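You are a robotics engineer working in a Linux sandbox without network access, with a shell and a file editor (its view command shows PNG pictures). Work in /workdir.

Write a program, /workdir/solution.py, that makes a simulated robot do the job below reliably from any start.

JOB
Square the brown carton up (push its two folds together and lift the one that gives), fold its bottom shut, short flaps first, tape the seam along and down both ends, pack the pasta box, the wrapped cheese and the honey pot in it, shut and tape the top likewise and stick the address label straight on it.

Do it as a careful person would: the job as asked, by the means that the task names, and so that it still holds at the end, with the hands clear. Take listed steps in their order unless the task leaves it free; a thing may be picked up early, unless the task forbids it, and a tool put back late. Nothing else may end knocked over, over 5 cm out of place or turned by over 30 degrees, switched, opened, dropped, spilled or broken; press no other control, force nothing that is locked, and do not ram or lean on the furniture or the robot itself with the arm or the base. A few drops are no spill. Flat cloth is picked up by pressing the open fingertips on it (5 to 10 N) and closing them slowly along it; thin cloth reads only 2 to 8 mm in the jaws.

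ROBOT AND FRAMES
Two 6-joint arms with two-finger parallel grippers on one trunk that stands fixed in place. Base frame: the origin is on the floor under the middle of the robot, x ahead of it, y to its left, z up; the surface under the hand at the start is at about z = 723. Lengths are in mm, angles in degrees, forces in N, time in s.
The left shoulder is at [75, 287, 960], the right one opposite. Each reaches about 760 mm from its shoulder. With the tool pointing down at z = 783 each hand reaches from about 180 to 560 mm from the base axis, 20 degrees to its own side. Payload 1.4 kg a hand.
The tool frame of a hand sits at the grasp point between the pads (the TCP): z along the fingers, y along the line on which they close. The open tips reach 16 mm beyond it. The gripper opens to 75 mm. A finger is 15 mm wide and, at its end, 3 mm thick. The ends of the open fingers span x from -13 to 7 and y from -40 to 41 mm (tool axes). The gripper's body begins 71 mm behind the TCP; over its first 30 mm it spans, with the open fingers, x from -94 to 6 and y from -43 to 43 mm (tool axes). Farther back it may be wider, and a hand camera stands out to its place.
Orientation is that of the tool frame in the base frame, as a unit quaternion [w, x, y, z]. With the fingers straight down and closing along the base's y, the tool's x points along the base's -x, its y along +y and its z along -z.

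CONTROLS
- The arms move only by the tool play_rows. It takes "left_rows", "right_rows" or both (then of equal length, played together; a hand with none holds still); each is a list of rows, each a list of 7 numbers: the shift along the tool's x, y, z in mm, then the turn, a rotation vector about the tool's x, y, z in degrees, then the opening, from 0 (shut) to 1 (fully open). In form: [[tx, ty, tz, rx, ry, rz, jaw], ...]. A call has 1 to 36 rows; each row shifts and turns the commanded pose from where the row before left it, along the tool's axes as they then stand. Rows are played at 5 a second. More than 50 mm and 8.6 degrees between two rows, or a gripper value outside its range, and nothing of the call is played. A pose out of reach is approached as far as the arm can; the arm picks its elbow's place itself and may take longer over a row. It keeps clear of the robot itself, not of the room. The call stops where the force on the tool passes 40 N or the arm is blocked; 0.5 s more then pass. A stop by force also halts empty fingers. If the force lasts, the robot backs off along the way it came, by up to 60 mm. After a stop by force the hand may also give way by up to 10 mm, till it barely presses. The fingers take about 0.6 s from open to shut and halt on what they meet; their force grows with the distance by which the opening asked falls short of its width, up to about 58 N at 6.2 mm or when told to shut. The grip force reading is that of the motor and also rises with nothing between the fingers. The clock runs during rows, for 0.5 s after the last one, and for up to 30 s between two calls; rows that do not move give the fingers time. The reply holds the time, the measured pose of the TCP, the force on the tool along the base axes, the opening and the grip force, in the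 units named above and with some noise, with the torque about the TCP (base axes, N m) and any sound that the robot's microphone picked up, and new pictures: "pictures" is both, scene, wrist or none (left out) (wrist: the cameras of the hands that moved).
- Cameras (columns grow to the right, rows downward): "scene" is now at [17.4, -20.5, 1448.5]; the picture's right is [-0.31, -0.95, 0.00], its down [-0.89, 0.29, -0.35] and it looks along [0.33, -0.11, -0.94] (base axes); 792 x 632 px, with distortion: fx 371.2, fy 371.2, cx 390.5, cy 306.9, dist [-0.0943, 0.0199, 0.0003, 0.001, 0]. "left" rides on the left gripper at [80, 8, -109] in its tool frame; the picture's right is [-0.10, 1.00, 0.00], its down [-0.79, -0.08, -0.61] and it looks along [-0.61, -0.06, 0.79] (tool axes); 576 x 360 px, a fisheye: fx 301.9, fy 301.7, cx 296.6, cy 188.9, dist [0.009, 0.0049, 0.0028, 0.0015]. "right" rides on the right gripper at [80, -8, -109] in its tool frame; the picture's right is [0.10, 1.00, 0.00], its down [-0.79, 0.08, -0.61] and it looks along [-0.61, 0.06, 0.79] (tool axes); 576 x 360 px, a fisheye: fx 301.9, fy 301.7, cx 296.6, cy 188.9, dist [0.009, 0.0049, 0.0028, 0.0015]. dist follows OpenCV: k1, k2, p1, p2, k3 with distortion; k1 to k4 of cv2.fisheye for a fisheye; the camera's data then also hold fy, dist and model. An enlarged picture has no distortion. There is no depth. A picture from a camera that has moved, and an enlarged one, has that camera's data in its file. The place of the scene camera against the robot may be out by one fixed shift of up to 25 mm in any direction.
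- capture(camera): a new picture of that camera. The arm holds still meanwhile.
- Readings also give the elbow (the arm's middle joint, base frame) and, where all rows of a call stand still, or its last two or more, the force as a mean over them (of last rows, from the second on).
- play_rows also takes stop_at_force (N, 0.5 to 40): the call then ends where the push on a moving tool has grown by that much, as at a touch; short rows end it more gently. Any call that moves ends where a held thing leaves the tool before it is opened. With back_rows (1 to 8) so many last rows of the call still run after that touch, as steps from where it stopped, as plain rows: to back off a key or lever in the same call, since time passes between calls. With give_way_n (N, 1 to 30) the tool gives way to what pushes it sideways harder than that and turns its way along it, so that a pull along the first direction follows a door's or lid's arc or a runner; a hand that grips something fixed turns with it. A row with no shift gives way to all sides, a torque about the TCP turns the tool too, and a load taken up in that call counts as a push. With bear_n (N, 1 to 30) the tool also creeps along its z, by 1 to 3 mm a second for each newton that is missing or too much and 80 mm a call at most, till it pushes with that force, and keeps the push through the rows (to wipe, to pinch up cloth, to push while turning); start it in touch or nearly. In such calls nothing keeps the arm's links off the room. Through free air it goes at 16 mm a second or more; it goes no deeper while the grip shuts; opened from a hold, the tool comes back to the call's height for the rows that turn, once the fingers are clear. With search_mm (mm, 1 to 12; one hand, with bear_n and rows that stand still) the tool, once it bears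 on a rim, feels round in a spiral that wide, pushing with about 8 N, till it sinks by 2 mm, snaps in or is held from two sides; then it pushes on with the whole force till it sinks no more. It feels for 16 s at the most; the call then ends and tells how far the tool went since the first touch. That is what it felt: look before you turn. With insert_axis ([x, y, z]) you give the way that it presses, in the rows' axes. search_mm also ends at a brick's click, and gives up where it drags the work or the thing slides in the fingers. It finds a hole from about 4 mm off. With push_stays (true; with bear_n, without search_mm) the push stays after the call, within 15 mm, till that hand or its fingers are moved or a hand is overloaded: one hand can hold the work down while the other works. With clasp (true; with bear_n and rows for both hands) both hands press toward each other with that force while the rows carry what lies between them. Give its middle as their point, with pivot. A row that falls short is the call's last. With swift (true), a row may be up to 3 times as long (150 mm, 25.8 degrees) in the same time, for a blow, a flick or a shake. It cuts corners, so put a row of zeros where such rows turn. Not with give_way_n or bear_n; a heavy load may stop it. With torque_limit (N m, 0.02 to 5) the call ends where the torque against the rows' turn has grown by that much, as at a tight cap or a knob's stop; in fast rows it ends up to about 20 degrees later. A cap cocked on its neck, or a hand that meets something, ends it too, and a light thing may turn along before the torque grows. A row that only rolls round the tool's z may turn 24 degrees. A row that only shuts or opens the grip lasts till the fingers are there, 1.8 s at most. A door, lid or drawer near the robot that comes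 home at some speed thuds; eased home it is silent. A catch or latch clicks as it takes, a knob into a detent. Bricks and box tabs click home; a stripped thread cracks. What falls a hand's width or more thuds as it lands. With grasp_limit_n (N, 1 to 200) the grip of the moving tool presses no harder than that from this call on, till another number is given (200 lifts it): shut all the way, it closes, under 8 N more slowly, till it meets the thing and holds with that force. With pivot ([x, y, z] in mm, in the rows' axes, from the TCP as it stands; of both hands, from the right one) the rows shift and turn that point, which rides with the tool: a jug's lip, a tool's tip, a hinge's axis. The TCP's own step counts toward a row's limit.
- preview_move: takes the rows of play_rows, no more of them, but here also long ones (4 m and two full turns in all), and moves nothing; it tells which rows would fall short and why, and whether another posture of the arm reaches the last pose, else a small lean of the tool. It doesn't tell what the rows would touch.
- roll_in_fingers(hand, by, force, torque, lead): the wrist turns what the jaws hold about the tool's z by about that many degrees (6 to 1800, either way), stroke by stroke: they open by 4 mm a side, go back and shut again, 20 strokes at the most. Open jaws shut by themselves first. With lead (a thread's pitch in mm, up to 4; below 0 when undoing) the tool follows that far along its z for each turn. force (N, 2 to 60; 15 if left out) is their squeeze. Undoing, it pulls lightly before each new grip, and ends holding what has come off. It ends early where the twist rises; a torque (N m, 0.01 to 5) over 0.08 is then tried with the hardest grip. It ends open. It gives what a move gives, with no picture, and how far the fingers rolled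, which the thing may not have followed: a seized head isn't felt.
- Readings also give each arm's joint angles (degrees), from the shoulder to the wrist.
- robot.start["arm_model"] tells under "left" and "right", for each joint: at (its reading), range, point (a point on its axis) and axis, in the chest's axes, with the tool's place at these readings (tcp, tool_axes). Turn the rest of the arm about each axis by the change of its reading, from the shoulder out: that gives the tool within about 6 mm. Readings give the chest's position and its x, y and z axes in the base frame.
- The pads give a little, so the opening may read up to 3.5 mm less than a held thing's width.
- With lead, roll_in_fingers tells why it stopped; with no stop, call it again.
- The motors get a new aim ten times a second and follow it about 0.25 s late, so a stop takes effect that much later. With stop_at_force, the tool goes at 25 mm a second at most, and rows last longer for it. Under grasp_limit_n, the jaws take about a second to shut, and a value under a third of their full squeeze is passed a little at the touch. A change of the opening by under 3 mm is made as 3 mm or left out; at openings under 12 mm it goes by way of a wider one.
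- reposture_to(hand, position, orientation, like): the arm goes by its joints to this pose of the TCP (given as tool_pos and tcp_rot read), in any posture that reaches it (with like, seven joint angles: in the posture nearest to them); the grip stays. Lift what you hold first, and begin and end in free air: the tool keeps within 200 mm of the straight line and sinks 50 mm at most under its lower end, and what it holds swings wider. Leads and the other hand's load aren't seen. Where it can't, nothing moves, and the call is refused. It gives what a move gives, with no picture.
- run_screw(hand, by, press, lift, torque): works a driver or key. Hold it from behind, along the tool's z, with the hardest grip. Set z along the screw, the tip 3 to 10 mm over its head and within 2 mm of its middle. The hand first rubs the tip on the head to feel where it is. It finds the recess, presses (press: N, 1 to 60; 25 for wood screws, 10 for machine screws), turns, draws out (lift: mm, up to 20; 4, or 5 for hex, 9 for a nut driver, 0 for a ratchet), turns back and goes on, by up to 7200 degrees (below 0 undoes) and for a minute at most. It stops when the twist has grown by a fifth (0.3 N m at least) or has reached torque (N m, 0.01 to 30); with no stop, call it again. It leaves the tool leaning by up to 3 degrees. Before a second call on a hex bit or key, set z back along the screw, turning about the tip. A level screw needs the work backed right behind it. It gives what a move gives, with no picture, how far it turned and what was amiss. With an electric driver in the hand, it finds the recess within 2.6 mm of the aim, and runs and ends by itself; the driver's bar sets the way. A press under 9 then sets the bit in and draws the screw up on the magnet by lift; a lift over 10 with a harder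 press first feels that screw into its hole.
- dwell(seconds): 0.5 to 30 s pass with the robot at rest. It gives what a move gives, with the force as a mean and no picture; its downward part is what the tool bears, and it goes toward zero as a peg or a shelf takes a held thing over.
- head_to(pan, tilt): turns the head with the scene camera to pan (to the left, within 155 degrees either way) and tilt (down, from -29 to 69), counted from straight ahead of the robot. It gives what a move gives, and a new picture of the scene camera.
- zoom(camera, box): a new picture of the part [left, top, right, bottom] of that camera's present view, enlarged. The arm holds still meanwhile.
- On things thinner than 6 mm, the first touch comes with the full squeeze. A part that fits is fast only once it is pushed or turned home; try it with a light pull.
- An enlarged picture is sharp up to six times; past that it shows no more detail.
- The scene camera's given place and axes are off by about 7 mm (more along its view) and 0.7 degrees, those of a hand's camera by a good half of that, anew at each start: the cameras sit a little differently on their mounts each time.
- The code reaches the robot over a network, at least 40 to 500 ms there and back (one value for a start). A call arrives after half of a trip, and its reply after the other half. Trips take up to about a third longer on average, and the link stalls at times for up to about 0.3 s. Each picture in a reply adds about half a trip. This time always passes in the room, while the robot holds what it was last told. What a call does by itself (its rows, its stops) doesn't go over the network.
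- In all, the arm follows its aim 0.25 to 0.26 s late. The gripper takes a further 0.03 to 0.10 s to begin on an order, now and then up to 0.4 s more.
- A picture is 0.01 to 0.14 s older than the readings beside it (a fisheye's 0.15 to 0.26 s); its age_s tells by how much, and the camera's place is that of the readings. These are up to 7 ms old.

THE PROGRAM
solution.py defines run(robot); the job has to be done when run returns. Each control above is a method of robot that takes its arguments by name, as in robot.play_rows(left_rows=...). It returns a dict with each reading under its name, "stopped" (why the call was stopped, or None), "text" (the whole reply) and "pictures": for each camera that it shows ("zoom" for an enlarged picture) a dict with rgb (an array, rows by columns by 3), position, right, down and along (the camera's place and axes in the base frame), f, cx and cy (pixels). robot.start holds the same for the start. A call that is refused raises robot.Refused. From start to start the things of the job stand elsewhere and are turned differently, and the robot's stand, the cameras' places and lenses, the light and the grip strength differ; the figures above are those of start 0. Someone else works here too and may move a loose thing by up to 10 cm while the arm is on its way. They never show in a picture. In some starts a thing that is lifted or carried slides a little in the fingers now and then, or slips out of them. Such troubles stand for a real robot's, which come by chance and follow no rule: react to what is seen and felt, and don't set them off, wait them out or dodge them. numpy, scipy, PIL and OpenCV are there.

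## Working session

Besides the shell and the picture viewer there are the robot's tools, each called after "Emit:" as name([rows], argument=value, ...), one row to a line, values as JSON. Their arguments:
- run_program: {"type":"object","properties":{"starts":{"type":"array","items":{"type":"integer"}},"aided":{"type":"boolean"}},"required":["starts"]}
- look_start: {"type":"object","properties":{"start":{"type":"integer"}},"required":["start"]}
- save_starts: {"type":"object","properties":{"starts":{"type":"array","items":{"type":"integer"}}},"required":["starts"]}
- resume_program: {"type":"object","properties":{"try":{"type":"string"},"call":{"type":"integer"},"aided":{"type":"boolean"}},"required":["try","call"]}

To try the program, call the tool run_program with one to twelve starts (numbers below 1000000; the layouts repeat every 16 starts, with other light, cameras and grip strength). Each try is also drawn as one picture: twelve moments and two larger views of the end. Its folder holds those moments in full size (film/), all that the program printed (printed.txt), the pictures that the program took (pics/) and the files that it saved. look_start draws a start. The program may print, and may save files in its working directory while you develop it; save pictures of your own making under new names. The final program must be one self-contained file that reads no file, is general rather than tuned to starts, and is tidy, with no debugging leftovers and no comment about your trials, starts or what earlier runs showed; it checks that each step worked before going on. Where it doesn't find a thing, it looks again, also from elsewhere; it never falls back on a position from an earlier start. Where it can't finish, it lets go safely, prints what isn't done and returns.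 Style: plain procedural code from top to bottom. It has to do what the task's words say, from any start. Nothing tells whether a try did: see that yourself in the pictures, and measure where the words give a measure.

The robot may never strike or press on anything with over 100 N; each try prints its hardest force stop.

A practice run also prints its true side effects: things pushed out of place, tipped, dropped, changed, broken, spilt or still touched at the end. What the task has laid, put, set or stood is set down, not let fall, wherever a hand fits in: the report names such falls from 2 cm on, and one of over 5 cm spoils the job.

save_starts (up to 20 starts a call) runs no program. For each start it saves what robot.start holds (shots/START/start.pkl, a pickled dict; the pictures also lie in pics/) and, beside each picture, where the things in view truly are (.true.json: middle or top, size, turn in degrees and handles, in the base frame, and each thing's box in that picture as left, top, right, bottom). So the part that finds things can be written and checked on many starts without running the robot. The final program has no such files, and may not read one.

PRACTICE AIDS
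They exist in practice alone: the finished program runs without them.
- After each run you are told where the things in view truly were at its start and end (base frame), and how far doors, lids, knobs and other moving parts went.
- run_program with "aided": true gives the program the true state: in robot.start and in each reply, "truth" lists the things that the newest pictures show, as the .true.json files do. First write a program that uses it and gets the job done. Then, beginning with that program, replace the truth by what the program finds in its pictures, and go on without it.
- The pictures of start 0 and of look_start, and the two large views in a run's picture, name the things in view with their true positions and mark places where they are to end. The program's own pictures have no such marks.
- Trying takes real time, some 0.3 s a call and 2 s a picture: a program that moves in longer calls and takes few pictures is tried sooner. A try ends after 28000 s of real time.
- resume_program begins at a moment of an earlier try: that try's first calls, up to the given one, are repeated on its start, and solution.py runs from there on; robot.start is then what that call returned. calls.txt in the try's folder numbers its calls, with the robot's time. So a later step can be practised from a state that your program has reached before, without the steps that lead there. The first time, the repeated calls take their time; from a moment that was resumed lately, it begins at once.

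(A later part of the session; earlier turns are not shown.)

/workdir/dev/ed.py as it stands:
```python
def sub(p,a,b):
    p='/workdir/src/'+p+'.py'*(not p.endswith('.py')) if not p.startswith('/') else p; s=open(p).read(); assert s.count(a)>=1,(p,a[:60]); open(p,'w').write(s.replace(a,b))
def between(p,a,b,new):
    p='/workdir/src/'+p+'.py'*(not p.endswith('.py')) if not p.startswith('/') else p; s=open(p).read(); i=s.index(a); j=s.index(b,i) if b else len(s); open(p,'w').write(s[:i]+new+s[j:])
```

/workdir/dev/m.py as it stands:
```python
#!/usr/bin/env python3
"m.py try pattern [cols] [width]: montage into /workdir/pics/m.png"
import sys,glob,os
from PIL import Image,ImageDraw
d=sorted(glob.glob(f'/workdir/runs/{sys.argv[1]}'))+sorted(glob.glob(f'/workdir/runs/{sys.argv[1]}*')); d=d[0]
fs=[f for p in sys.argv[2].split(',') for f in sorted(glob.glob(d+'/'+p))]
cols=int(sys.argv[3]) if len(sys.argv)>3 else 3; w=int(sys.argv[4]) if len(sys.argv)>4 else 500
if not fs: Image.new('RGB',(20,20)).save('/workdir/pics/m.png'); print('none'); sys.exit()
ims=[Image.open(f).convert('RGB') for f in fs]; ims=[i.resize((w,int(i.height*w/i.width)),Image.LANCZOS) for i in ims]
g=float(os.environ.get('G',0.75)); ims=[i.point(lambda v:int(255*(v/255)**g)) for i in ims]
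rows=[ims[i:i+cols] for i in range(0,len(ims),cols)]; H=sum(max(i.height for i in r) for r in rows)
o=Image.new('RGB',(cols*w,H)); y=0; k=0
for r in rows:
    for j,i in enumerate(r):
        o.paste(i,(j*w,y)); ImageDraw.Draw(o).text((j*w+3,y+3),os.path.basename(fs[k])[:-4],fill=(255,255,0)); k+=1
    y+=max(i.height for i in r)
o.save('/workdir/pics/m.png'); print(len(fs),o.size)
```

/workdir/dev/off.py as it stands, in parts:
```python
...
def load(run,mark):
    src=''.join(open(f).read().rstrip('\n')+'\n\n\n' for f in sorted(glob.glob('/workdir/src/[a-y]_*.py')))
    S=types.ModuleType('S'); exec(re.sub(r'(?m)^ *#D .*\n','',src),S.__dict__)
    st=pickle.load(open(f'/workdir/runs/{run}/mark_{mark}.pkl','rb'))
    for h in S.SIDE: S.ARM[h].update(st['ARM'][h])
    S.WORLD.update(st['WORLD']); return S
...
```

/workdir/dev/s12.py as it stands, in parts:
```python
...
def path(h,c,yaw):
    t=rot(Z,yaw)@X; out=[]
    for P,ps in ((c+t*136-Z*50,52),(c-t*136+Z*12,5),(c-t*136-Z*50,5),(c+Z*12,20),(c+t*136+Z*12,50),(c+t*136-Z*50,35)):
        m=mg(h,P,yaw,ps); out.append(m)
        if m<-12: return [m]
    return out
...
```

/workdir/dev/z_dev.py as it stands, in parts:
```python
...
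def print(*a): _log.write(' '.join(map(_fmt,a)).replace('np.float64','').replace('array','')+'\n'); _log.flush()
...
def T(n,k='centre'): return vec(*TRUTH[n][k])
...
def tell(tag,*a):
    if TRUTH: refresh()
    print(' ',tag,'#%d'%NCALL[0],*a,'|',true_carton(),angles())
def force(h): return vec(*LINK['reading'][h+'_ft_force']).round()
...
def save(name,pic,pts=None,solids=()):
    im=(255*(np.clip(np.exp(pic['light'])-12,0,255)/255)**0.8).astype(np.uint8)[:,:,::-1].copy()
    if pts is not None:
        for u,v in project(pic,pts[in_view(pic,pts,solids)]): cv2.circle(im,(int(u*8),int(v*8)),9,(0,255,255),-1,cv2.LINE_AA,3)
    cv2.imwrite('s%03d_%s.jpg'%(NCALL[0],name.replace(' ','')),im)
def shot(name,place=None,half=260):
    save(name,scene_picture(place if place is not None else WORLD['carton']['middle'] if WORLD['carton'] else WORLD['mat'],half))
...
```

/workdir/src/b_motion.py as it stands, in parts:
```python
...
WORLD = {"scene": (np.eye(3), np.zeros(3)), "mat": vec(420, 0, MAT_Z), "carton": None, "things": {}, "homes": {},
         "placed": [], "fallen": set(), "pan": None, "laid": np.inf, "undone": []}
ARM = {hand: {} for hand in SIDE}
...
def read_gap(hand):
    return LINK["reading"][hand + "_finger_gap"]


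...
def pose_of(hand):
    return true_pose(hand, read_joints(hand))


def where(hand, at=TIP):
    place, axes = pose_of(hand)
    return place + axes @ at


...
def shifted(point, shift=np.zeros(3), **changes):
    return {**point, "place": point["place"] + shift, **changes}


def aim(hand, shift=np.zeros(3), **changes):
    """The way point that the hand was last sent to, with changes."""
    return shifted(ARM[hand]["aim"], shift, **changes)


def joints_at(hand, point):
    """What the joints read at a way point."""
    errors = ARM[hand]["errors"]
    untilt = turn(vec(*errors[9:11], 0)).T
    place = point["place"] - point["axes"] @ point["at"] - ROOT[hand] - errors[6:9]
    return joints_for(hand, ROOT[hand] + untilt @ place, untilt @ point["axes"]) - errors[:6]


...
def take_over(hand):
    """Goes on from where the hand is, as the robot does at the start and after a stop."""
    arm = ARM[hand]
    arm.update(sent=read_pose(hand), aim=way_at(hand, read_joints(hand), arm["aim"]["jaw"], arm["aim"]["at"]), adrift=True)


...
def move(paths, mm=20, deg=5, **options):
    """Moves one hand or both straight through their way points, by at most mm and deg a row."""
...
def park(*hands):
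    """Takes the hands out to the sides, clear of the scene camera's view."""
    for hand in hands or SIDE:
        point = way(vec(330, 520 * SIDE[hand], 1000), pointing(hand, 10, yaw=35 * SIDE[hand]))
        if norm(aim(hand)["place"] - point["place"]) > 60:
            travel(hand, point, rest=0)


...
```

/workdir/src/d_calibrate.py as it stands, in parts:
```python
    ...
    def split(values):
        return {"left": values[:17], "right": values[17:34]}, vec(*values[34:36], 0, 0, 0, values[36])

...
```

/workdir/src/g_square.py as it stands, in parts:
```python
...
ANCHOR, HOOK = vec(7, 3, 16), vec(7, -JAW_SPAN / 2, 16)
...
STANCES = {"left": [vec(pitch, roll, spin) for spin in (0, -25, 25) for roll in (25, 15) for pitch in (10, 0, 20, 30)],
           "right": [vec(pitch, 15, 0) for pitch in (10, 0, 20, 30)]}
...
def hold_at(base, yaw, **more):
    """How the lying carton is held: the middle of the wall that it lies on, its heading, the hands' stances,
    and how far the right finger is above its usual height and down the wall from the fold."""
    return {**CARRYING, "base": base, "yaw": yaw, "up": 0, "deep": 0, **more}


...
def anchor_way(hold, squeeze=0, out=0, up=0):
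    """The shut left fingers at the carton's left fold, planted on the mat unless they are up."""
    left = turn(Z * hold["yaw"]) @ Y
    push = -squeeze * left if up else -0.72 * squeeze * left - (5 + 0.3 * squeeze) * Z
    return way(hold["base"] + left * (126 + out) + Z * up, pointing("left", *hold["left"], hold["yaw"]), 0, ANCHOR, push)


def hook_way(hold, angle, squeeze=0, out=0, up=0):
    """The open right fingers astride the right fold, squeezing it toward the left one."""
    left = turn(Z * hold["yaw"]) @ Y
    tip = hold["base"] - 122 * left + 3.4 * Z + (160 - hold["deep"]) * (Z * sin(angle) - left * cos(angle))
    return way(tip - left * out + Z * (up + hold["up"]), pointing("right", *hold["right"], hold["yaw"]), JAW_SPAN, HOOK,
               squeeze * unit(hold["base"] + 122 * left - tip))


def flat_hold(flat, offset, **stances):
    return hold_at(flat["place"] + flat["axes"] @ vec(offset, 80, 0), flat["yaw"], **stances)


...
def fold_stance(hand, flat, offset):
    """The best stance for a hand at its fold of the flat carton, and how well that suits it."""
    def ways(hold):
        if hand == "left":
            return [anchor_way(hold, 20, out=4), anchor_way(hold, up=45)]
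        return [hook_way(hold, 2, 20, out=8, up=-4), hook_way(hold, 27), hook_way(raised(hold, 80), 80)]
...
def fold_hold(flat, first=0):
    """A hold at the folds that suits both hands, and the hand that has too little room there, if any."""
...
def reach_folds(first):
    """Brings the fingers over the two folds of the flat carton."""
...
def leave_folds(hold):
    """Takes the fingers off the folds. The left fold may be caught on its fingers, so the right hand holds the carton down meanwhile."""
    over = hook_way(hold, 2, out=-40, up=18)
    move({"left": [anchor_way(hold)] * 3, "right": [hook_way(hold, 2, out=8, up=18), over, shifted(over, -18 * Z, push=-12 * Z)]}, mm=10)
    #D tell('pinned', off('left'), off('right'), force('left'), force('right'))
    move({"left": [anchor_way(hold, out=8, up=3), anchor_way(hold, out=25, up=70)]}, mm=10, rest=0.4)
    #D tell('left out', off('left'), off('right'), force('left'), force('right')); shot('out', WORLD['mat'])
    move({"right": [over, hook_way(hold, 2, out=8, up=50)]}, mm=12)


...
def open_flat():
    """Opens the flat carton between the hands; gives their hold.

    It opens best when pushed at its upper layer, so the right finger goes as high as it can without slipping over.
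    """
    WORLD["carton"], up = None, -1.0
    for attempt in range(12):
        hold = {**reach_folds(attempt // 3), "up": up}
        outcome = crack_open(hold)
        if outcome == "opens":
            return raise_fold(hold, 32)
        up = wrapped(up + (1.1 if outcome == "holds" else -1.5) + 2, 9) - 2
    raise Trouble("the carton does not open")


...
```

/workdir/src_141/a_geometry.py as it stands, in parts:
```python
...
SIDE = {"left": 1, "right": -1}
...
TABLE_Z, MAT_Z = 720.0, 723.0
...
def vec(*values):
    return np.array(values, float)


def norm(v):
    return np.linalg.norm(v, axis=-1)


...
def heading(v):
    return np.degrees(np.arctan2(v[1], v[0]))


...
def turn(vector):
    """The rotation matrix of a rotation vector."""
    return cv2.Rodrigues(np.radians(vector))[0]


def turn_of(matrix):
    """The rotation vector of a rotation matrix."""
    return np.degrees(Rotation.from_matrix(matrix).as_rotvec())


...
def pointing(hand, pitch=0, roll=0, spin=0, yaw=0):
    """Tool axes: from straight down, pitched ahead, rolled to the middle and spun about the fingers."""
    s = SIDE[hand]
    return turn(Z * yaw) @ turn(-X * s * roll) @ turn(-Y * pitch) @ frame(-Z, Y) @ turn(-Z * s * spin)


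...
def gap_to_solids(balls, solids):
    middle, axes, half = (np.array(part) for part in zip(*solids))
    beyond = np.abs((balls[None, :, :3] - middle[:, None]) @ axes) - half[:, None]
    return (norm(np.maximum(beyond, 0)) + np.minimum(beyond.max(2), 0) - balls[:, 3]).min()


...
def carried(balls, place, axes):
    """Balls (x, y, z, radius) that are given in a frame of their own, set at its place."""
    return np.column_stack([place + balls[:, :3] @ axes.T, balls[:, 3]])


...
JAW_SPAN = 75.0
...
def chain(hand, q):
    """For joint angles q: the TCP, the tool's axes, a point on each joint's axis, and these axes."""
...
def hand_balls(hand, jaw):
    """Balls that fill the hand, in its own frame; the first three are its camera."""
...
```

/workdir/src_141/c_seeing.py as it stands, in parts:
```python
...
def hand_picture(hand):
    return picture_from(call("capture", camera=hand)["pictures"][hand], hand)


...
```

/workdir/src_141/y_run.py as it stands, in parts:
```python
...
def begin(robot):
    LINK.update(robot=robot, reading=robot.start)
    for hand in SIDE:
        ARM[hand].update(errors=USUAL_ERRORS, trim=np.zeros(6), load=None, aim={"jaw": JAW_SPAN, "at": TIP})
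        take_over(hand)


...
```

```bash
cd /workdir; echo ==225; sed -n '/MARK survey/,$p' runs/143_start225/log.txt | cut -c1-175 | head -60; echo ==13; sed -n '/MARK survey/,/MARK square/p' runs/143_start500013/log.txt | cut -c1-165 | head -50; for s in 500013 500014; do echo == $s; grep "route\|BEFORE\|AFTER\|PUT\|RETRY\|TEXT\|REFUSED\|  tape \|MARK tape" runs/143_start$s/log.txt | cut -c1-200; done
```

```text
==225
MARK survey 67 t 136 16:15
  flat [ 381.7 -109.2] 19.2 0.84 0.55 158
  folds 40 {'left': (([10., 25.,  0.]), 25), 'right': (([10., 15.,  0.]), 3)}
  flat [371.3 -92.2] 29.6 0.79 0.32 158
  folds -10 {'left': (([ 0., 15., 25.]), 15), 'right': (([ 0., 15.,  0.]), 9)}
  flat [371.2 -91.9] 29.6 0.77 0.28 137
  sq #87 -1.0 2 7 [-5.  5. -2.] [-11.  11.  -3.] 399.8 [ 6. -3. -3.] | [358. -82. 730.] yaw -61 wall 2 B 0 -0 0 0 T 0 -0 0 0
  TEXT 88 stopped in row 8 (left hand): the force on the tool passed its limit at 40 N (the readings are from after the stop); the commanded pose is now the measured one
RETRY square_up 88 stopped in row 8 (left hand): the force on the tool passed its limit at 40 N (the readings are from after the 
  fail #89 [0. 0. 0.] [0. 0. 0.] [-2.  4. -0.] [ 1. -3.  0.] | [356. -82. 730.] yaw -62 wall 2 B 0 -0 0 0 T -0 -0 0 -0
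Trouble while square_up: stopped in row 8 (left hand): the force on the tool passed its limit at 40 N (the readings are from after the stop); the commanded pose is now the mea
  flat [371.  -88.3] 28.1 0.80 0.35 158
  folds -10 {'left': (([ 0., 15.,  0.]), 7), 'right': (([ 0., 15.,  0.]), 8)}
  flat [370.8 -88.2] 28.2 0.77 0.32 137
  TEXT 105 left hand out of reach, approached as far as the arm can: row 4 (row 4: the arm would meet the robot's body; short by 5.0 mm and 0.0 degrees)
  TEXT 106 left hand out of reach, approached as far as the arm can: row 1 (row 1: the arm would meet the robot's body; short by 5.0 mm and 0.0 degrees)
  TEXT 107 left hand out of reach, approached as far as the arm can: row 1 (row 1: the arm would meet the robot's body; short by 5.0 mm and 0.0 degrees)
  TEXT 108 left hand out of reach, approached as far as the arm can: row 1 (row 1: the arm would meet the robot's body; short by 5.0 mm and 0.0 degrees)
  TEXT 109 left hand out of reach, approached as far as the arm can: row 1 (row 1: the arm would meet the robot's body; short by 9.0 mm and 1.0 degrees)
  TEXT 110 left hand out of reach, approached as far as the arm can: row 1 (row 1: the arm would meet the robot's body; short by 9.0 mm and 1.0 degrees)
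  TEXT 111 left hand out of reach, approached as far as the arm can: row 1 (row 1: the arm would meet the robot's body; short by 9.0 mm and 1.0 degrees)
  TEXT 112 left hand out of reach, approached as far as the arm can: row 1 (row 1: the arm would meet the robot's body; short by 9.0 mm and 1.0 degrees)
  TEXT 113 left hand out of reach, approached as far as the arm can: row 1 (row 1: the arm would meet the robot's body; short by 13.0 mm and 2.0 degrees)
  TEXT 114 left hand out of reach, approached as far as the arm can: row 1 (row 1: the arm would meet the robot's body; short by 12.0 mm and 2.0 degrees)
  TEXT 115 left hand out of reach, approached as far as the arm can: row 1 (row 1: the arm would meet the robot's body; short by 12.0 mm and 2.0 degrees)
  TEXT 116 left hand out of reach, approached as far as the arm can: row 1 (row 1: the arm would meet the robot's body; short by 12.0 mm and 2.0 degrees)
  TEXT 117 left hand out of reach, approached as far as the arm can: row 1 (row 1: the arm would meet the robot's body; short by 16.0 mm and 3.0 degrees)
  TEXT 118 left hand out of reach, approached as far as the arm can: row 1 (row 1: the arm would meet the robot's body; short by 16.0 mm and 3.0 degrees)
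  TEXT 119 left hand out of reach, approached as far as the arm can: row 1 (row 1: the arm would meet the robot's body; short by 16.0 mm and 3.0 degrees)
  TEXT 120 left hand out of reach, approached as far as the arm can: row 1 (row 1: the arm would meet the robot's body; short by 16.0 mm and 3.0 degrees)
  TEXT 121 left hand out of reach, approached as far as the arm can: row 1 (row 1: the arm would meet the robot's body; short by 20.0 mm and 4.0 degrees)
  TEXT 122 left hand out of reach, approached as far as the arm can: row 1 (row 1: the arm would meet the robot's body; short by 20.0 mm and 4.0 degrees)
  TEXT 123 left hand out of reach, approached as far as the arm can: row 1 (row 1: the arm would meet the robot's body; short by 20.0 mm and 4.0 degrees)
  TEXT 124 left hand out of reach, approached as far as the arm can: row 1 (row 1: the arm would meet the robot's body; short by 20.0 mm and 4.0 degrees)
  TEXT 125 left hand out of reach, approached as far as the arm can: row 1 (row 1: the arm would meet the robot's body; short by 23.0 mm and 3.0 degrees)
RETRY square_up 125 a pose was out of reach
  fail #126 [-0.  2.  6.] [-1. -1.  3.] [-0.  1.  1.] [-1.  0.  2.] | [362. -88. 730.] yaw -62 wall 2 B 0 -0 0 -0 T -0 -0 1 -0
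Trouble while square_up: a pose was out of reach.
  flat [371.  -88.2] 28.1 0.80 0.35 158
  folds -10 {'left': (([ 0., 15.,  0.]), 7), 'right': (([ 0., 15.,  0.]), 8)}
  flat [370.8 -88.2] 28.2 0.76 0.32 137
  TEXT 140 left hand out of reach, approached as far as the arm can: row 4 (row 4: the arm would meet the robot's body; short by 5.0 mm and 0.0 degrees)
  TEXT 141 left hand out of reach, approached as far as the arm can: row 1 (row 1: the arm would meet the robot's body; short by 5.0 mm and 0.0 degrees)
  TEXT 142 left hand out of reach, approached as far as the arm can: row 1 (row 1: the arm would meet the robot's body; short by 5.0 mm and 0.0 degrees)
  TEXT 143 left hand out of reach, approached as far as the arm can: row 1 (row 1: the arm would meet the robot's body; short by 5.0 mm and 0.0 degrees)
  TEXT 144 left hand out of reach, approached as far as the arm can: row 1 (row 1: the arm would meet the robot's body; short by 9.0 mm and 0.0 degrees)
  TEXT 145 left hand out of reach, approached as far as the arm can: row 1 (row 1: the arm would meet the robot's body; short by 9.0 mm and 0.0 degrees)
  TEXT 146 left hand out of reach, approached as far as the arm can: row 1 (row 1: the arm would meet the robot's body; short by 9.0 mm and 0.0 degrees)
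  TEXT 147 left hand out of reach, approached as far as the arm can: row 1 (row 1: the arm would meet the robot's body; short by 9.0 mm and 0.0 degrees)
  TEXT 148 left hand out of reach, approached as far as the arm can: row 1 (row 1: the arm would meet the robot's body; short by 13.0 mm and 0.0 degrees)
  TEXT 149 left hand out of reach, approached as far as the arm can: row 1 (row 1: the arm would meet the robot's body; short by 13.0 mm and 0.0 degrees)
  TEXT 150 left hand out of reach, approached as far as the arm can: row 1 (row 1: the arm would meet the robot's body; short by 13.0 mm and 0.0 degrees)
  TEXT 151 left hand out of reach, approached as far as the arm can: row 1 (row 1: the arm would meet the robot's body; short by 13.0 mm and 0.0 degrees)
  TEXT 152 left hand out of reach, approached as far as the arm can: row 1 (row 1: the arm would meet the robot's body; short by 17.0 mm and 0.0 degrees)
  TEXT 153 left hand out of reach, approached as far as the arm can: row 1 (row 1: the arm would meet the robot's body; short by 17.0 mm and 0.0 degrees)
  TEXT 154 left hand out of reach, approached as far as the arm can: row 1 (row 1: the arm would meet the robot's body; short by 17.0 mm and 0.0 degrees)
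  TEXT 155 left hand out of reach, approached as far as the arm can: row 1 (row 1: the arm would meet the robot's body; short by 17.0 mm and 0.0 degrees)
  TEXT 156 left hand out of reach, approached as far as the arm can: row 1 (row 1: the arm would meet the robot's body; short by 21.0 mm and 0.0 degrees)
RETRY square_up 156 a pose was out of reach
  fail #157 [-0.  1.  5.] [-1. -1.  1.] [-0.  1.  2.] [-3. -0.  2.] | [362. -88. 730.] yaw -62 wall 2 B 0 -0 0 -0 T -0 -0 1 -0
==13
MARK survey 74 t 146 16:16
  flat [458.8 -15.6] -0.7 0.91 0.93 158
  folds -10 {'left': (([ 30.,  15., -25.]), 6), 'right': (([30., 15.,  0.]), 8)}
  flat [458.9 -15.6] -0.7 0.91 0.81 147
  sq #85 -1.0 2 7 [-8.  3. -4.] [0. 9. 1.] 402.1 [-5. -8.  6.] | [455. -12. 730.] yaw -90 wall 2 B 0 -0 0 0 T 0 -0 0 0
  sq #87 -1.0 2 29 [-4. -3. -4.] [ 5. 17.  5.] 389.0 [ -5. -23.   1.] | [458. -12. 730.] yaw -89 wall 2 B 0 -0 0 0 T 0 -0 0 0
  sq #89 -1.0 10 29 [-4. -2. -4.] [ 8. 18.  5.] 387.7 [ -1. -25.  -4.] | [459. -10. 742.] yaw -89 wall 10 B 0 -0 0 0 T 0 -0 0 0
  sq #91 -1.0 27 12 [-2.  2. -3.] [ 7. 11.  2.] 389.5 [  2. -11.  -1.] | [458.  -2. 762.] yaw -89 wall 27 B 0 -0 0 0 T 0 -0 0 0
  open #93 [-2.  3. -3.] [ -4. -17.  -7.] [ -4. -18.  -2.] | [454.  39. 802.] yaw 89 wall 69 B 0 -0 0 0 T 0 -0 1 0
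  carried #95 [465.   0. 723.] [ -2. -18.   8.] [14. 18.  3.] [-6. -4.  1.] -7.9 237.3 | [478. -18. 809.] yaw 81 wall 94 B 0 -0 0 0 T 0 -0 1 0
  alone #99 [ 4. 26.  0.] [-1.  0. 11.] | [478. -19. 806.] yaw 81 wall 92 B 0 -0 0 0 T 0 -0 1 0
  leant #102 132 [-5.  1. -7.] [-2.  4. 14.] | [486.  34. 783.] yaw 81 wall 135 B 0 -0 0 0 T 0 1 1 0
  carton #106 [478. -28. 807.] yaw -9 sh -4 [-0.  4. -0.  0.] 0.87 0.87 c1.00 | [476. -28. 806.] yaw 81 wall 86 B 0 -0 0 0 T 0 1 1 0
MARK square_up 107 t 229 16:17
== 500013
BEFORE [ 3.  4. -4.] [8. 1. 5.] [  0.6  -1.9 -14. ]
  TEXT 236 stopped in row 4 (left hand): the force on the tool passed its limit at 56 N (the readings are from after the stop); the commanded pose is now the measured one
AFTER [ 4.  5. -3.] [-1. -0. -1.]
RETRY tape_seam 237 stopped in row 4 (left hand): the force on the tool passed its limit at 56 N (the readings are from after the 
  TEXT 243 heard: snap
PUT [-0.2  0.4 29. ]
  tape 36 37 38 2 -0 -1 -1 -1 -1 -2 -2 -0 -1 -1 -1 -1 -1 -1 -1 -1 -0 -1 -2 -2
  TEXT 337 heard: snap
PUT [ 6.8 -2.6 29. ]
  tape 36 35 37 35 34 34 35 36 37 37 36 37 38 36 35 34 36 36 30 -1 -0 -0 -2 -3
MARK tape_bottom 358 t 778 16:31
== 500014
BEFORE [-3.  4. -4.] [8. 1. 7.] [  2.2  -1.1 -15.9]
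  TEXT 270 stopped in row 4 (left hand): the force on the tool passed its limit at 60 N (the readings are from after the stop); the commanded pose is now the measured one
AFTER [-2.  5. -2.] [-2. -1.  0.]
RETRY tape_seam 271 stopped in row 4 (left hand): the force on the tool passed its limit at 60 N (the readings are from after the 
  TEXT 277 heard: snap
PUT [12.1  2.7 29. ]
  tape 45 44 44 44 1 -0 -1 -1 -1 -1 -1 -1 0 -4 -5 1 1 0 -1 -1 -3 -5 -8 -8
  TEXT 372 heard: snap
  TEXT 384 right hand out of reach, approached as far as the arm can: row 1 (row 1: the arm can't take that pose from this posture; short by 0.0 mm and 3.0 degrees)
PUT [15.1 -0.3 29. ]
  tape 41 40 41 41 42 42 42 44 44 42 40 41 36 36 36 37 39 39 33 -2 -2 -2 -1 -1
MARK tape_bottom 393 t 1007 16:34
```

```bash
cd /workdir; grep -h "pinned\|left out\|folds" runs/143_start500014/log.txt | cut -c1-170; cat > /tmp/r4.py <<'E'
import sys,time; sys.path.insert(0,'dev')
from off import *
S=load('143_start225','survey')
for x,y,yaw in [(371,-88.3,28.1),(371.3,-92,29.6),(381.7,-109.2,19.2)]:
    flat={'place':S.vec(x,y,723),'axes':S.turn(S.Z*yaw),'yaw':yaw}
    for o in (-40,-25,-10,10,25,40):
        out=[]
        for h in S.SIDE:
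            st,v=S.fold_stance(h,flat,o); out+=[st,round(v,1)]
        hold=S.flat_hold(flat,o,left=out[0],right=out[2]); w=S.anchor_way(hold,out=3,up=7); q=S.joints_at('left',w); p,R,pts,_=S.chain('left',q)
        B=np.vstack([S.carried(S.hand_balls('left',40),p,R),np.column_stack([pts[3:5],(45,36)])]); g=[S.gap_to_solids(b[None],S.OWN_BODY) for b in B]; k=int(np.argmin(g))
        print(yaw,o,*out,'body',k,round(g[k]),B[k],'cam',B[0],'q',q)
    for o in (-70,70,-90,90,-115,115): print('   shove',o,round(S.fold_stance('right',flat,o)[1]),end='')
    print()
E
python3 /tmp/r4.py; grep -h "meet the robot" runs/*/log.txt | wc -l; grep -l "meet the robot" runs/1[0-4]*/log.txt
```

```text
  folds -10 {'left': (([20., 25.,  0.]), 10), 'right': (([30., 15.,  0.]), 8)}
  pinned #82 [-6.  3. -5.] [-22.  -5.  -8.] [-1.  4.  7.] [-6. -2. 30.] | [405. -10. 731.] yaw 89 wall 2 B 0 -0 0 0 T 0 -0 -0 0
  left out #84 [ 0. -2. -3.] [-22.  -6.  -8.] [-0. -2. -4.] [-7. -3. 30.] | [405. -10. 731.] yaw 89 wall 2 B 0 -0 0 0 T 0 -0 -0 0
  folds -10 {'left': (([20., 25.,  0.]), 8), 'right': (([20., 15.,  0.]), 7)}
  pinned #102 [-10.  -0.  -5.] [-14.  -6.  -3.] [ 1. -2. -2.] [-5. -2. 28.] | [406. -38. 731.] yaw -87 wall 2 B 0 -0 0 0 T 0 -0 0 0
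  left out #104 [-1.  1. -3.] [-14.  -6.  -3.] [-0. -0. -4.] [-4. -1. 29.] | [406. -38. 731.] yaw -87 wall 2 B 0 -0 0 0 T 0 -0 0 0
  folds -40 {'left': (([10., 25.,  0.]), 20), 'right': (([30., 15.,  0.]), 6)}
28.1 -40 [ 0. 15. 25.] 4.8 [ 0. 15.  0.] -1.2 body 0 -9 [164.4  53.6 874.4  22. ] cam [164.4  53.6 874.4  22. ] q [ 37.1  21.1 148.5  -1.5  82.9  90.2]
28.1 -25 [ 0. 15. 25.] 10.5 [ 0. 15.  0.] 2.3 body 0 -1 [177.5  60.4 874.3  22. ] cam [177.5  60.4 874.3  22. ] q [ 33.9  22.  146.8  -0.3  82.2  87. ]
28.1 -10 [ 0. 15.  0.] 7.2 [ 0. 15.  0.] 8.5 body 0 -10 [171.2  94.  866.9  22. ] cam [171.2  94.  866.9  22. ] q [ 32.6  24.3 139.9   4.6  81.9  60.7]
28.1 10 [ 0. 15.  0.] 13.3 [10. 15.  0.] 12.0 body 0 7 [188.9 103.1 866.8  22. ] cam [188.9 103.1 866.8  22. ] q [ 29.   25.7 137.1   6.4  81.2  57.2]
28.1 25 [ 0. 25.  0.] 10.4 [20. 15.  0.] 12.5 body 0 10 [191.6 129.4 857.1  22. ] cam [191.6 129.4 857.1  22. ] q [ 22.7  25.8 143.3  -7.   73.9  52.8]
28.1 40 [ 0. 25.  0.] 15.5 [30. 15.  0.] 12.7 body 0 23 [204.8 136.3 857.1  22. ] cam [204.8 136.3 857.1  22. ] q [ 20.3  27.  140.7  -5.   73.1  50.4]
   shove -70 -3   shove 70 1   shove -90 -2   shove 90 -8   shove -115 2   shove 115 -13
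29.6 -40 [ 0. 15. 25.] 3.9 [ 0. 15.  0.] -1.6 body 0 -10 [161.1  44.6 874.3  22. ] cam [161.1  44.6 874.3  22. ] q [ 39.4  21.  148.7  -2.   83.8  93.9]
29.6 -25 [ 0. 15. 25.] 9.4 [ 0. 15.  0.] 3.5 body 0 -3 [174.1  51.8 874.3  22. ] cam [174.1  51.8 874.3  22. ] q [ 36.   21.8 147.2  -0.9  83.   90.6]
29.6 -10 [ 0. 15. 25.] 15.2 [ 0. 15.  0.] 9.6 body 0 8 [187.1  59.  874.2  22. ] cam [187.1  59.  874.2  22. ] q [ 32.9  22.7 145.5   0.3  82.3  87.5]
29.6 10 [ 0. 15.  0.] 12.0 [10. 15.  0.] 9.5 body 0 3 [184.2  94.8 866.8  22. ] cam [184.2  94.8 866.8  22. ] q [ 30.6  25.3 137.9   5.6  81.9  60.3]
29.6 25 [ 0. 25.  0.] 8.6 [20. 15.  0.] 10.0 body 0 4 [186.3 121.1 857.1  22. ] cam [186.3 121.1 857.1  22. ] q [ 24.5  25.3 144.7  -8.6  75.   56. ]
29.6 40 [ 0. 25.  0.] 13.3 [30. 15.  0.] 11.4 body 0 17 [199.3 128.4 857.   22. ] cam [199.3 128.4 857.   22. ] q [ 21.9  26.4 142.2  -6.7  74.1  53.4]
   shove -70 -5   shove 70 -2   shove -90 -4   shove 90 -10   shove -115 1   shove 115 -13
19.2 -40 [ 0. 15.  0.] 11.1 [30. 15.  0.] -6.6 body 0 2 [183.9  91.3 867.3  22. ] cam [183.9  91.3 867.3  22. ] q [ 33.8  28.3 132.2   9.3  80.2  53.1]
19.2 -25 [ 0. 25.  0.] 10.1 [10. 15.  0.] -8.6 body 0 9 [190.7 116.8 857.6  22. ] cam [190.7 116.8 857.6  22. ] q [ 27.8  28.3 137.9  -3.1  72.5  49. ]
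19.2 -10 [ 0. 25.  0.] 15.5 [30. 15.  0.] -8.0 body 0 23 [204.8 121.6 857.5  22. ] cam [204.8 121.6 857.5  22. ] q [ 25.6  29.7 135.   -0.9  71.9  46.9]
19.2 10 [10. 25.  0.] 11.4 [ 0. 15.  0.] -2.3 body 0 22 [203.8 114.6 842.7  22. ] cam [203.8 114.6 842.7  22. ] q [ 27.   26.8 139.8  -9.9  79.9  49.9]
19.2 25 [10. 25.  0.] 18.0 [ 0. 15.  0.] 1.0 body 0 36 [217.9 119.3 842.6  22. ] cam [217.9 119.3 842.6  22. ] q [ 24.9  28.1 137.1  -8.2  79.1  47.9]
19.2 40 [10. 25.  0.] 24.8 [10. 15.  0.] 3.0 body 0 50 [232.1 124.1 842.5  22. ] cam [232.1 124.1 842.5  22. ] q [ 23.   29.6 134.1  -6.3  78.3  46.1]
   shove -70 -2   shove 70 6   shove -90 2   shove 90 1   shove -115 5   shove 115 -11
174
runs/102_start17/log.txt
runs/104_start32/log.txt
runs/107_start48/log.txt
runs/108_start48/log.txt
runs/113_start0/log.txt
runs/113_start4/log.txt
runs/113_start6/log.txt
runs/114_start8/log.txt
runs/119_start128/log.txt
runs/143_start225/log.txt
```

```bash
cd /workdir; python3 - <<'E'
exec(open('dev/ed.py').read())
sub('g_square','shifted(over, -18 * Z, push=-12 * Z)','shifted(over, -18 * Z, push=-6 * Z)')
sub('g_square','return [anchor_way(hold, 20, out=4), anchor_way(hold, up=45)]','return [anchor_way(hold, 20, out=4), anchor_way(hold, up=7), anchor_way(hold, up=45)]')
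sub('g_square','''    WORLD["carton"], up = None, -1.0
    for attempt in range(12):
        hold = {**reach_folds(attempt // 3), "up": up}
''','''    first, up = 2 * WORLD["openings"], -1.0
    WORLD.update(carton=None, openings=WORLD["openings"] + 1)
    for attempt in range(12):
        hold = {**reach_folds(first + attempt // 3), "up": up}
''')
sub('g_square','''without slipping over.
''','''without slipping over.
    Each new go takes the folds at another place.
''')
sub('b_motion','"placed": [], "fallen": set(),','"openings": 0, "placed": [], "fallen": set(),')
open('dev/xs.py','w').write('''
_run=run
def run(robot):
    global STATES
    if robot.start['clock']<1:
        STATES=None; return _run(robot)
    begin(robot); st=STATES[0]
    for h in SIDE: ARM[h].update(errors=st['ARM'][h]['errors']); take_over(h); ARM[h]['aim']['jaw']=0 if h=='left' else JAW_SPAN
    WORLD.update(st['WORLD'])
    best=lambda h,y:min(STANCES[h],key=lambda s:norm(turn_of(pointing(h,*s,y).T@pose_of(h)[1])))
    yaw=heading(where('left',ANCHOR)-where('right',HOOK))-90
    hold=hold_at(vec(*where('left',ANCHOR)[:2],MAT_Z)-turn(Z*yaw)@Y*124,yaw,left=best('left',yaw),right=best('right',yaw),up=-1)
    tell('resumed',hold,where('left',ANCHOR),where('right',HOOK),force('left'),force('right')); save('l',hand_picture('left')); shot('a',WORLD['mat'])
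    try:
        leave_folds(hold); tell('after'); park(); tell('parked'); shot('p',WORLD['mat'])
    except Exception: print(traceback.format_exc()[-500:])
''')
E
cat > /tmp/r5.py <<'E'
import sys,glob,re; sys.path.insert(0,'dev')
from off import *
for d in sorted(glob.glob('runs/1[0-4]*/mark_survey.pkl')):
    run=d.split('/')[1]
    try: S=load(run,'survey'); flat=S.WORLD['flat']
    except Exception as e: continue
    if flat['place'][0]>400: continue
    h,t=S.fold_hold(flat); a=S.anchor_way
    S.anchor_way=lambda hold,sq=0,out=0,up=0:a(hold,sq,out,45 if up==7 else up)
    h0,t0=S.fold_hold(flat)
    off=lambda h:round((h['base']-flat['place'])@flat['axes'][:,0])
    if t!=t0 or off(h)!=off(h0) or (h['left']!=h0['left']).any(): print(run,flat['place'][:2],round(flat['yaw']),'new',off(h),h['left'],t,'old',off(h0),h0['left'],t0)
E
timeout 40 python3 /tmp/r5.py; python3 dev/mk.py last=square_up with=xs from=143_start500013:survey
```

```text
102_start5 [377.4 -54.7] 21 new 10 [ 0. 25.  0.] None old 10 [10. 25.  0.] None
113_start5 [377.1 -54.9] 21 new 10 [ 0. 25.  0.] None old 10 [10. 25.  0.] None
114_start5 [377. -55.] 21 new 10 [ 0. 25.  0.] None old 10 [10. 25.  0.] None
143_start500013 call 74
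```

Emit:
resume_program(try="142_start500013", call=117, aided=true)

```text
start 500013: the program ran to its end; ended at 253 s after 17 calls; force stops 0; side effects: none; picture: runs/144_start500013/film.png
truly, at the start (base frame, mm): brown carton middle [455.0, 65.0, 725.0], turned -90.0 degrees; pasta box middle [471.0, 286.0, 750.0], turned 88.0 degrees; brown carton inside top [410.0, 65.0, 806.0], turned -90.0 degrees; wrapped cheese middle [341.0, 289.0, 740.0], turned 23.0 degrees; honey pot middle [375.0, -431.0, 751.0], turned 39.0 degrees; address label middle [580.0, 300.0, 795.0], turned -90.0 degrees; brown carton back bottom flap middle [364.0, -95.0, 734.0], turned to 0.0 degrees (shut 90.0, open 0.0); brown carton front bottom flap middle [364.0, 65.0, 725.0], turned to 0.0 degrees (shut 90.0, open 0.0); brown carton left bottom flap middle [368.0, 105.0, 731.0], turned to 0.0 degrees (shut 90.0, open 0.0); brown carton back wall middle [455.0, -95.0, 734.0], turned to 178.0 degrees (shut 90.0, open 0.0); brown carton left wall middle [455.0, 105.0, 731.0], turned to 2.0 degrees (shut 90.0, open 0.0); brown carton back top flap middle [546.0, -95.0, 734.0], turned to 0.0 degrees (shut 90.0, open 0.0); brown carton front top flap middle [546.0, 65.0, 725.0], turned to 0.0 degrees (shut 90.0, open 0.0); brown carton left top flap middle [542.0, 105.0, 731.0], turned to 0.0 degrees (shut 90.0, open 0.0); red tape gun middle [458.0, -320.0, 749.0], turned 0.0 degrees
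truly, at the end (base frame, mm): brown carton middle [453.0, 112.0, 763.0], turned -84.0 degrees; pasta box middle [471.0, 286.0, 750.0], turned 88.0 degrees; brown carton inside top [410.0, 94.0, 844.0], turned -84.0 degrees; wrapped cheese middle [341.0, 289.0, 740.0], turned 23.0 degrees; honey pot middle [375.0, -431.0, 751.0], turned 39.0 degrees; address label middle [580.0, 300.0, 795.0], turned -90.0 degrees; red tape gun middle [458.0, -320.0, 749.0], turned 0.0 degrees; label feeder middle [606.0, 300.0, 757.0], turned -90.0 degrees; brown carton left bottom flap middle [362.0, 141.0, 776.0], turned to 0.2 degrees (shut 90.0, open 0.0)
truly, parts that move: brown carton back bottom flap turns from 90 (shut) to 0 (open) degrees: 0 at the start, 0 to 0.5 on the way, 0.5 at the end; brown carton front bottom flap turns from 90 (shut) to 0 (open) degrees: 0 at the start, -0.1 to 0.1 on the way, -0 at the end; brown carton left bottom flap turns from 90 (shut) to 0 (open) degrees: 0 at the start, 0 to 0.3 on the way, 0.2 at the end; brown carton back wall turns from 90 (shut) to 0 (open) degrees: 178 at the start, 177.8 to 178 on the way, 177.8 at the end; brown carton left wall turns from 90 (shut) to 0 (open) degrees: 2 at the start, 2 to 2.2 on the way, 2.2 at the end; brown carton back top flap turns from 90 (shut) to 0 (open) degrees: 0 at the start, -0.8 to 0.3 on the way, -0.7 at the end; brown carton front top flap turns from 90 (shut) to 0 (open) degrees: 0 at the start, -6.6 to 0.5 on the way, -0.9 at the end; brown carton left top flap turns from 90 (shut) to 0 (open) degrees: 0 at the start, -0.2 to 0.4 on the way, 0.4 at the end
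```

```bash
cd /workdir; d=$(ls -dt runs/* | head -1); echo $d; cat $d/log.txt | cut -c1-330; ls $d/*.jpg
```

```text
runs/144_start500013
  resumed #0 {'yaw': (10.00668074957403), 'left': ([ 30.,  15., -25.]), 'right': ([10., 15.,  0.]), 'base': ([462.2,  80.1, 723. ]), 'up': -1, 'deep': 0} [440.7 202.2 719.7] [ 510.4 -192.8  749.5] [-0.  6.  6.] [ 0. -3.  2.] | ? wall ? B ? ? ? ? T ? ? ? ?
  pinned #4 [-5.  9. -5.] [ -1. -22.  -2.] [0. 6. 7.] [  1. -10.  12.] | [478.  13. 730.] yaw -79 wall 2 B 0 ? 0 0 T 0 ? 0 0
  left out #6 [-3. -6. -8.] [ -5. -11.  -5.] [  4.  -1. -12.] [ 1. -9.  8.] | [473.  22. 760.] yaw -79 wall 2 B 0 ? 0 0 T 0 ? -7 -0
  after #9 | [472.  24. 760.] yaw -79 wall 2 B 0 ? 0 0 T 0 ? -1 -1
  parked #16 | [461.  32. 756.] yaw -84 wall 2 B 0 ? -0 0 T 0 ? -1 -1
runs/144_start500013/s001_l.jpg
runs/144_start500013/s002_a.jpg
runs/144_start500013/s007_out.jpg
runs/144_start500013/s017_p.jpg
```

```bash
cd /workdir; python3 dev/m.py 144_start500013 's00*.jpg,s017_p.jpg' 2 780
```

```text
4 (1560, 1244)
```

View /workdir/pics/m.png

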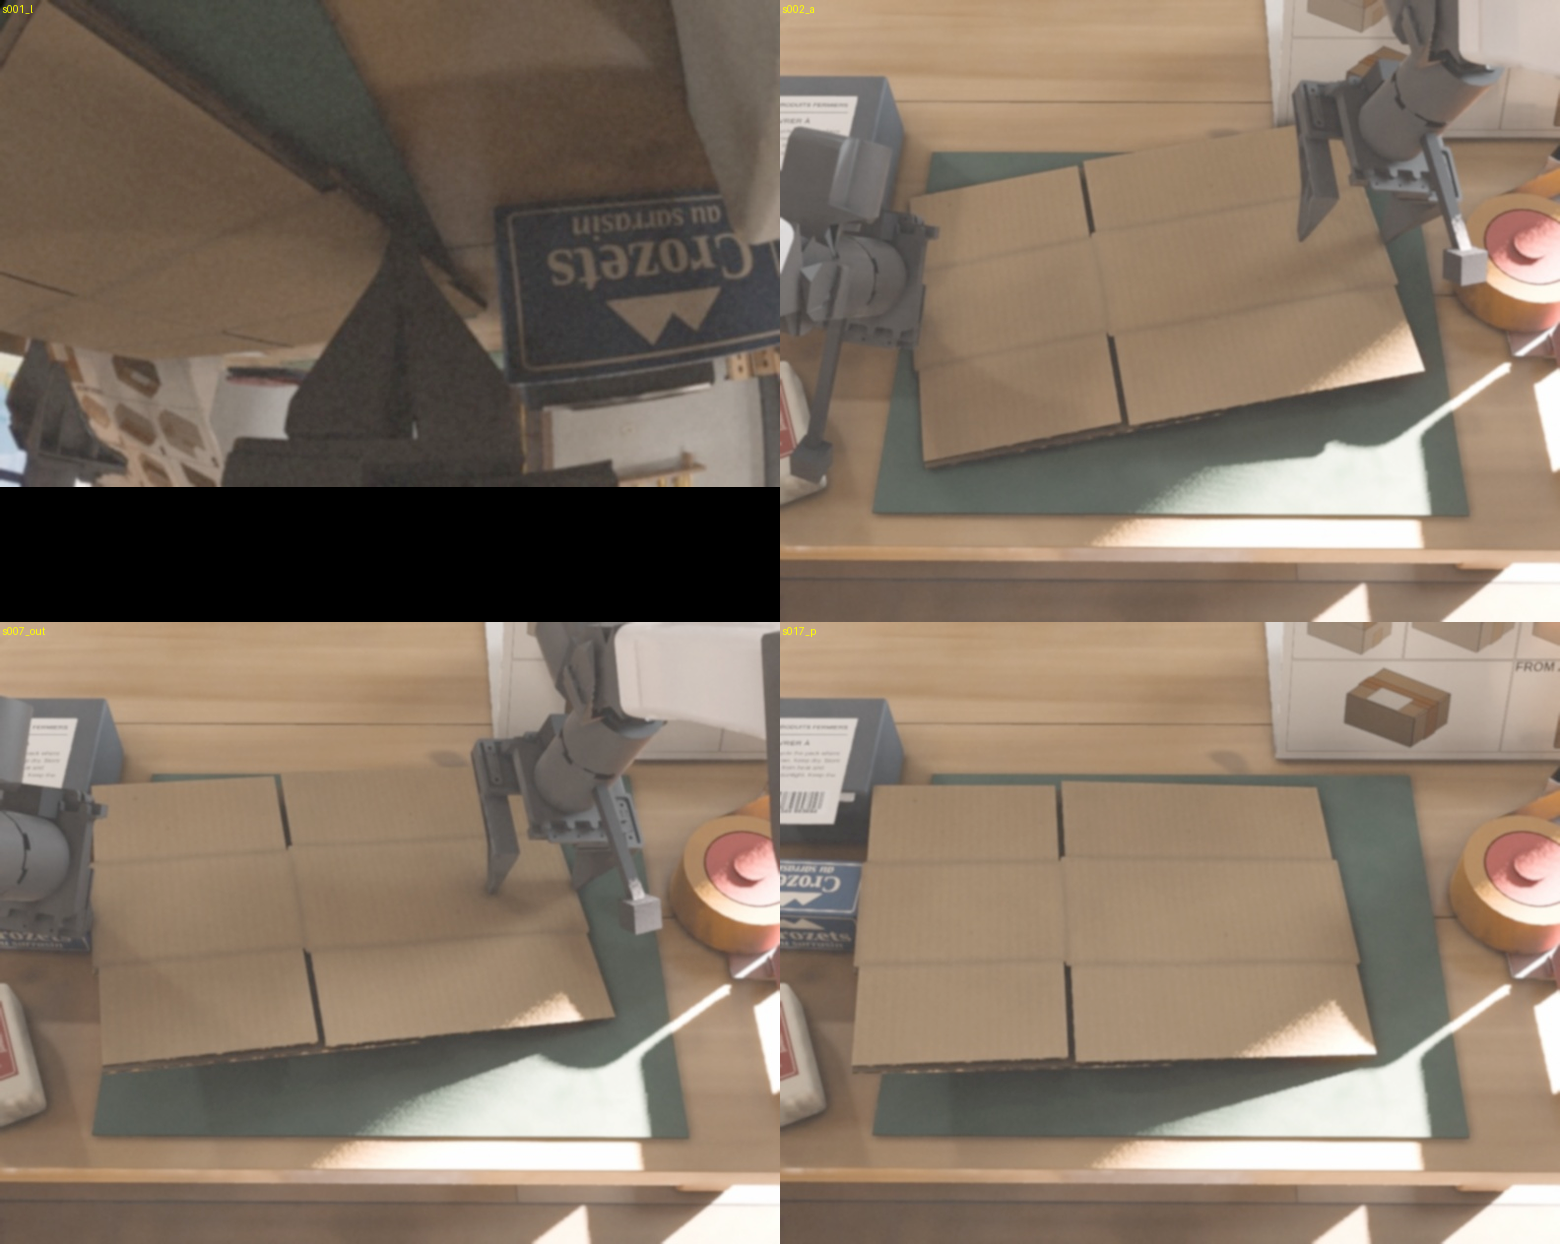

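```bash
cd /workdir; cp dev/xs.py dev/xs0.py; cat > /tmp/var.sh <<'E'
cd /workdir; python3 - "$1" <<'P'
import sys
s=open('dev/xs0.py').read().replace("leave_folds(hold); tell('after'); park(); tell('parked'); shot('p',WORLD['mat'])","variant(hold); tell('after',force('left'))").replace("; save('l',hand_picture('left')); shot('a',WORLD['mat'])","")
V={'1':'''
def variant(hold):
    move({"left":[anchor_way(hold)],"right":[hook_way(hold,2,out=8,up=15)]},mm=12)
    move({"left":[aim("left",jaw=24)]},rest=0.6); tell('opened',read_gap('left'),force('left'))
    move({"left":[aim("left",45*Z,push=0*Z)],"right":[hook_way(hold,2,out=8,up=50)]},mm=12,rest=0.6)
''','2':'''
def variant(hold):
    move({"left":[anchor_way(hold)],"right":[hook_way(hold,2,out=8,up=15)]},mm=12)
    up={**hold,'left':vec(10,-10,0)}
    move({"left":[anchor_way(up)]},deg=4,rest=0.4); tell('upright',force('left'))
    move({"left":[anchor_way(up,out=3,up=45)],"right":[hook_way(hold,2,out=8,up=50)]},mm=12,rest=0.6)
''','3':'''
def variant(hold):
    over=hook_way(hold,2,out=-190,up=25)
    move({"left":[anchor_way(hold)]*3,"right":[hook_way(hold,2,out=8,up=25),over,shifted(over,-20*Z,push=-8*Z)]},mm=12); tell('pin',force('right'))
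    move({"left":[anchor_way(hold,out=6,up=45)]},mm=10,rest=0.6); tell('out',force('left'),force('right'))
    move({"right":[shifted(over,30*Z)]},mm=12)
'''}
open('dev/xs.py','w').write(s+V[sys.argv[1]])
P
python3 dev/mk.py last=square_up with=xs from=143_start500013:survey >/dev/null
E
bash /tmp/var.sh 1
```

```text
(no output)
```

Emit:
resume_program(try="142_start500013", call=117, aided=true)

```text
start 500013: the program ran to its end; ended at 238 s after 5 calls; force stops 0; side effects: parcel right is still touched; parcel back is still touched; parcel left is still touched; picture: runs/145_start500013/film.png
truly, at the start (base frame, mm): brown carton middle [455.0, 65.0, 725.0], turned -90.0 degrees; pasta box middle [471.0, 286.0, 750.0], turned 88.0 degrees; brown carton inside top [410.0, 65.0, 806.0], turned -90.0 degrees; wrapped cheese middle [341.0, 289.0, 740.0], turned 23.0 degrees; honey pot middle [375.0, -431.0, 751.0], turned 39.0 degrees; address label middle [580.0, 300.0, 795.0], turned -90.0 degrees; brown carton back bottom flap middle [364.0, -95.0, 734.0], turned to 0.0 degrees (shut 90.0, open 0.0); brown carton front bottom flap middle [364.0, 65.0, 725.0], turned to 0.0 degrees (shut 90.0, open 0.0); brown carton left bottom flap middle [368.0, 105.0, 731.0], turned to 0.0 degrees (shut 90.0, open 0.0); brown carton back wall middle [455.0, -95.0, 734.0], turned to 178.0 degrees (shut 90.0, open 0.0); brown carton left wall middle [455.0, 105.0, 731.0], turned to 2.0 degrees (shut 90.0, open 0.0); brown carton back top flap middle [546.0, -95.0, 734.0], turned to 0.0 degrees (shut 90.0, open 0.0); brown carton front top flap middle [546.0, 65.0, 725.0], turned to 0.0 degrees (shut 90.0, open 0.0); brown carton left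 top flap middle [542.0, 105.0, 731.0], turned to 0.0 degrees (shut 90.0, open 0.0); red tape gun middle [458.0, -320.0, 749.0], turned 0.0 degrees
truly, at the end (base frame, mm): brown carton middle [467.0, 72.0, 764.0], turned -78.0 degrees; pasta box middle [471.0, 286.0, 750.0], turned 88.0 degrees; brown carton inside top [424.0, 63.0, 846.0], turned -78.0 degrees; wrapped cheese middle [341.0, 289.0, 740.0], turned 23.0 degrees; honey pot middle [375.0, -431.0, 751.0], turned 39.0 degrees; address label middle [580.0, 300.0, 795.0], turned -90.0 degrees; brown carton back wall middle [500.0, -85.0, 775.0], turned to 177.9 degrees (shut 90.0, open 0.0); brown carton left wall middle [459.0, 111.0, 771.0], turned to 2.1 degrees (shut 90.0, open 0.0); brown carton right bottom flap middle [422.0, -142.0, 769.0], turned to -0.0 degrees (shut 90.0, open 0.0); brown carton left bottom flap middle [373.0, 93.0, 772.0], turned to 0.2 degrees (shut 90.0, open 0.0); brown carton back bottom flap middle [410.0, -103.0, 776.0], turned to 0.4 degrees (shut 90.0, open 0.0); brown carton back top flap middle [589.0, -66.0, 774.0], turned to 0.3 degrees (shut 90.0, open 0.0); brown carton left top flap middle [545.0, 129.0, 770.0], turned to 0.2 degrees (shut 90.0, open 0.0); red tape gun middle [458.0, -320.0, 749.0], turned 0.0 degrees; brown carton front bottom flap middle [378.0, 53.0, 765.0], turned to 0.1 degrees (shut 90.0, open 0.0); brown carton front top flap middle [557.0, 90.0, 764.0], turned to -0.0 degrees (shut 90.0, open 0.0)
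truly, parts that move: brown carton back bottom flap turns from 90 (shut) to 0 (open) degrees: 0 at the start, 0 to 0.4 on the way, 0.4 at the end; brown carton front bottom flap turns from 90 (shut) to 0 (open) degrees: 0 at the start, 0 to 0.1 on the way, 0.1 at the end; brown carton left bottom flap turns from 90 (shut) to 0 (open) degrees: 0 at the start, 0 to 0.2 on the way, 0.2 at the end; brown carton back wall turns from 90 (shut) to 0 (open) degrees: 178 at the start, 177.9 to 178 on the way, 177.9 at the end; brown carton left wall turns from 90 (shut) to 0 (open) degrees: 2 at the start, 2 to 2.1 on the way, 2.1 at the end; brown carton back top flap turns from 90 (shut) to 0 (open) degrees: 0 at the start, 0 to 0.3 on the way, 0.3 at the end; brown carton front top flap turns from 90 (shut) to 0 (open) degrees: 0 at the start, 0 to 0 on the way, -0 at the end; brown carton left top flap turns from 90 (shut) to 0 (open) degrees: 0 at the start, 0 to 0.2 on the way, 0.2 at the end
```

```bash
cd /workdir; d=$(ls -dt runs/* | head -1); tail -n +2 $d/log.txt | cut -c1-200; bash /tmp/var.sh 2
```

```text
  opened #3 23.2 [1. 1. 8.] | ? wall 2 B 0 -0 0 0 T 0 -0 ? 0
  after #5 [ 1.  3. -5.] | ? wall 2 B 0 -0 0 0 T 0 -0 ? 0
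```

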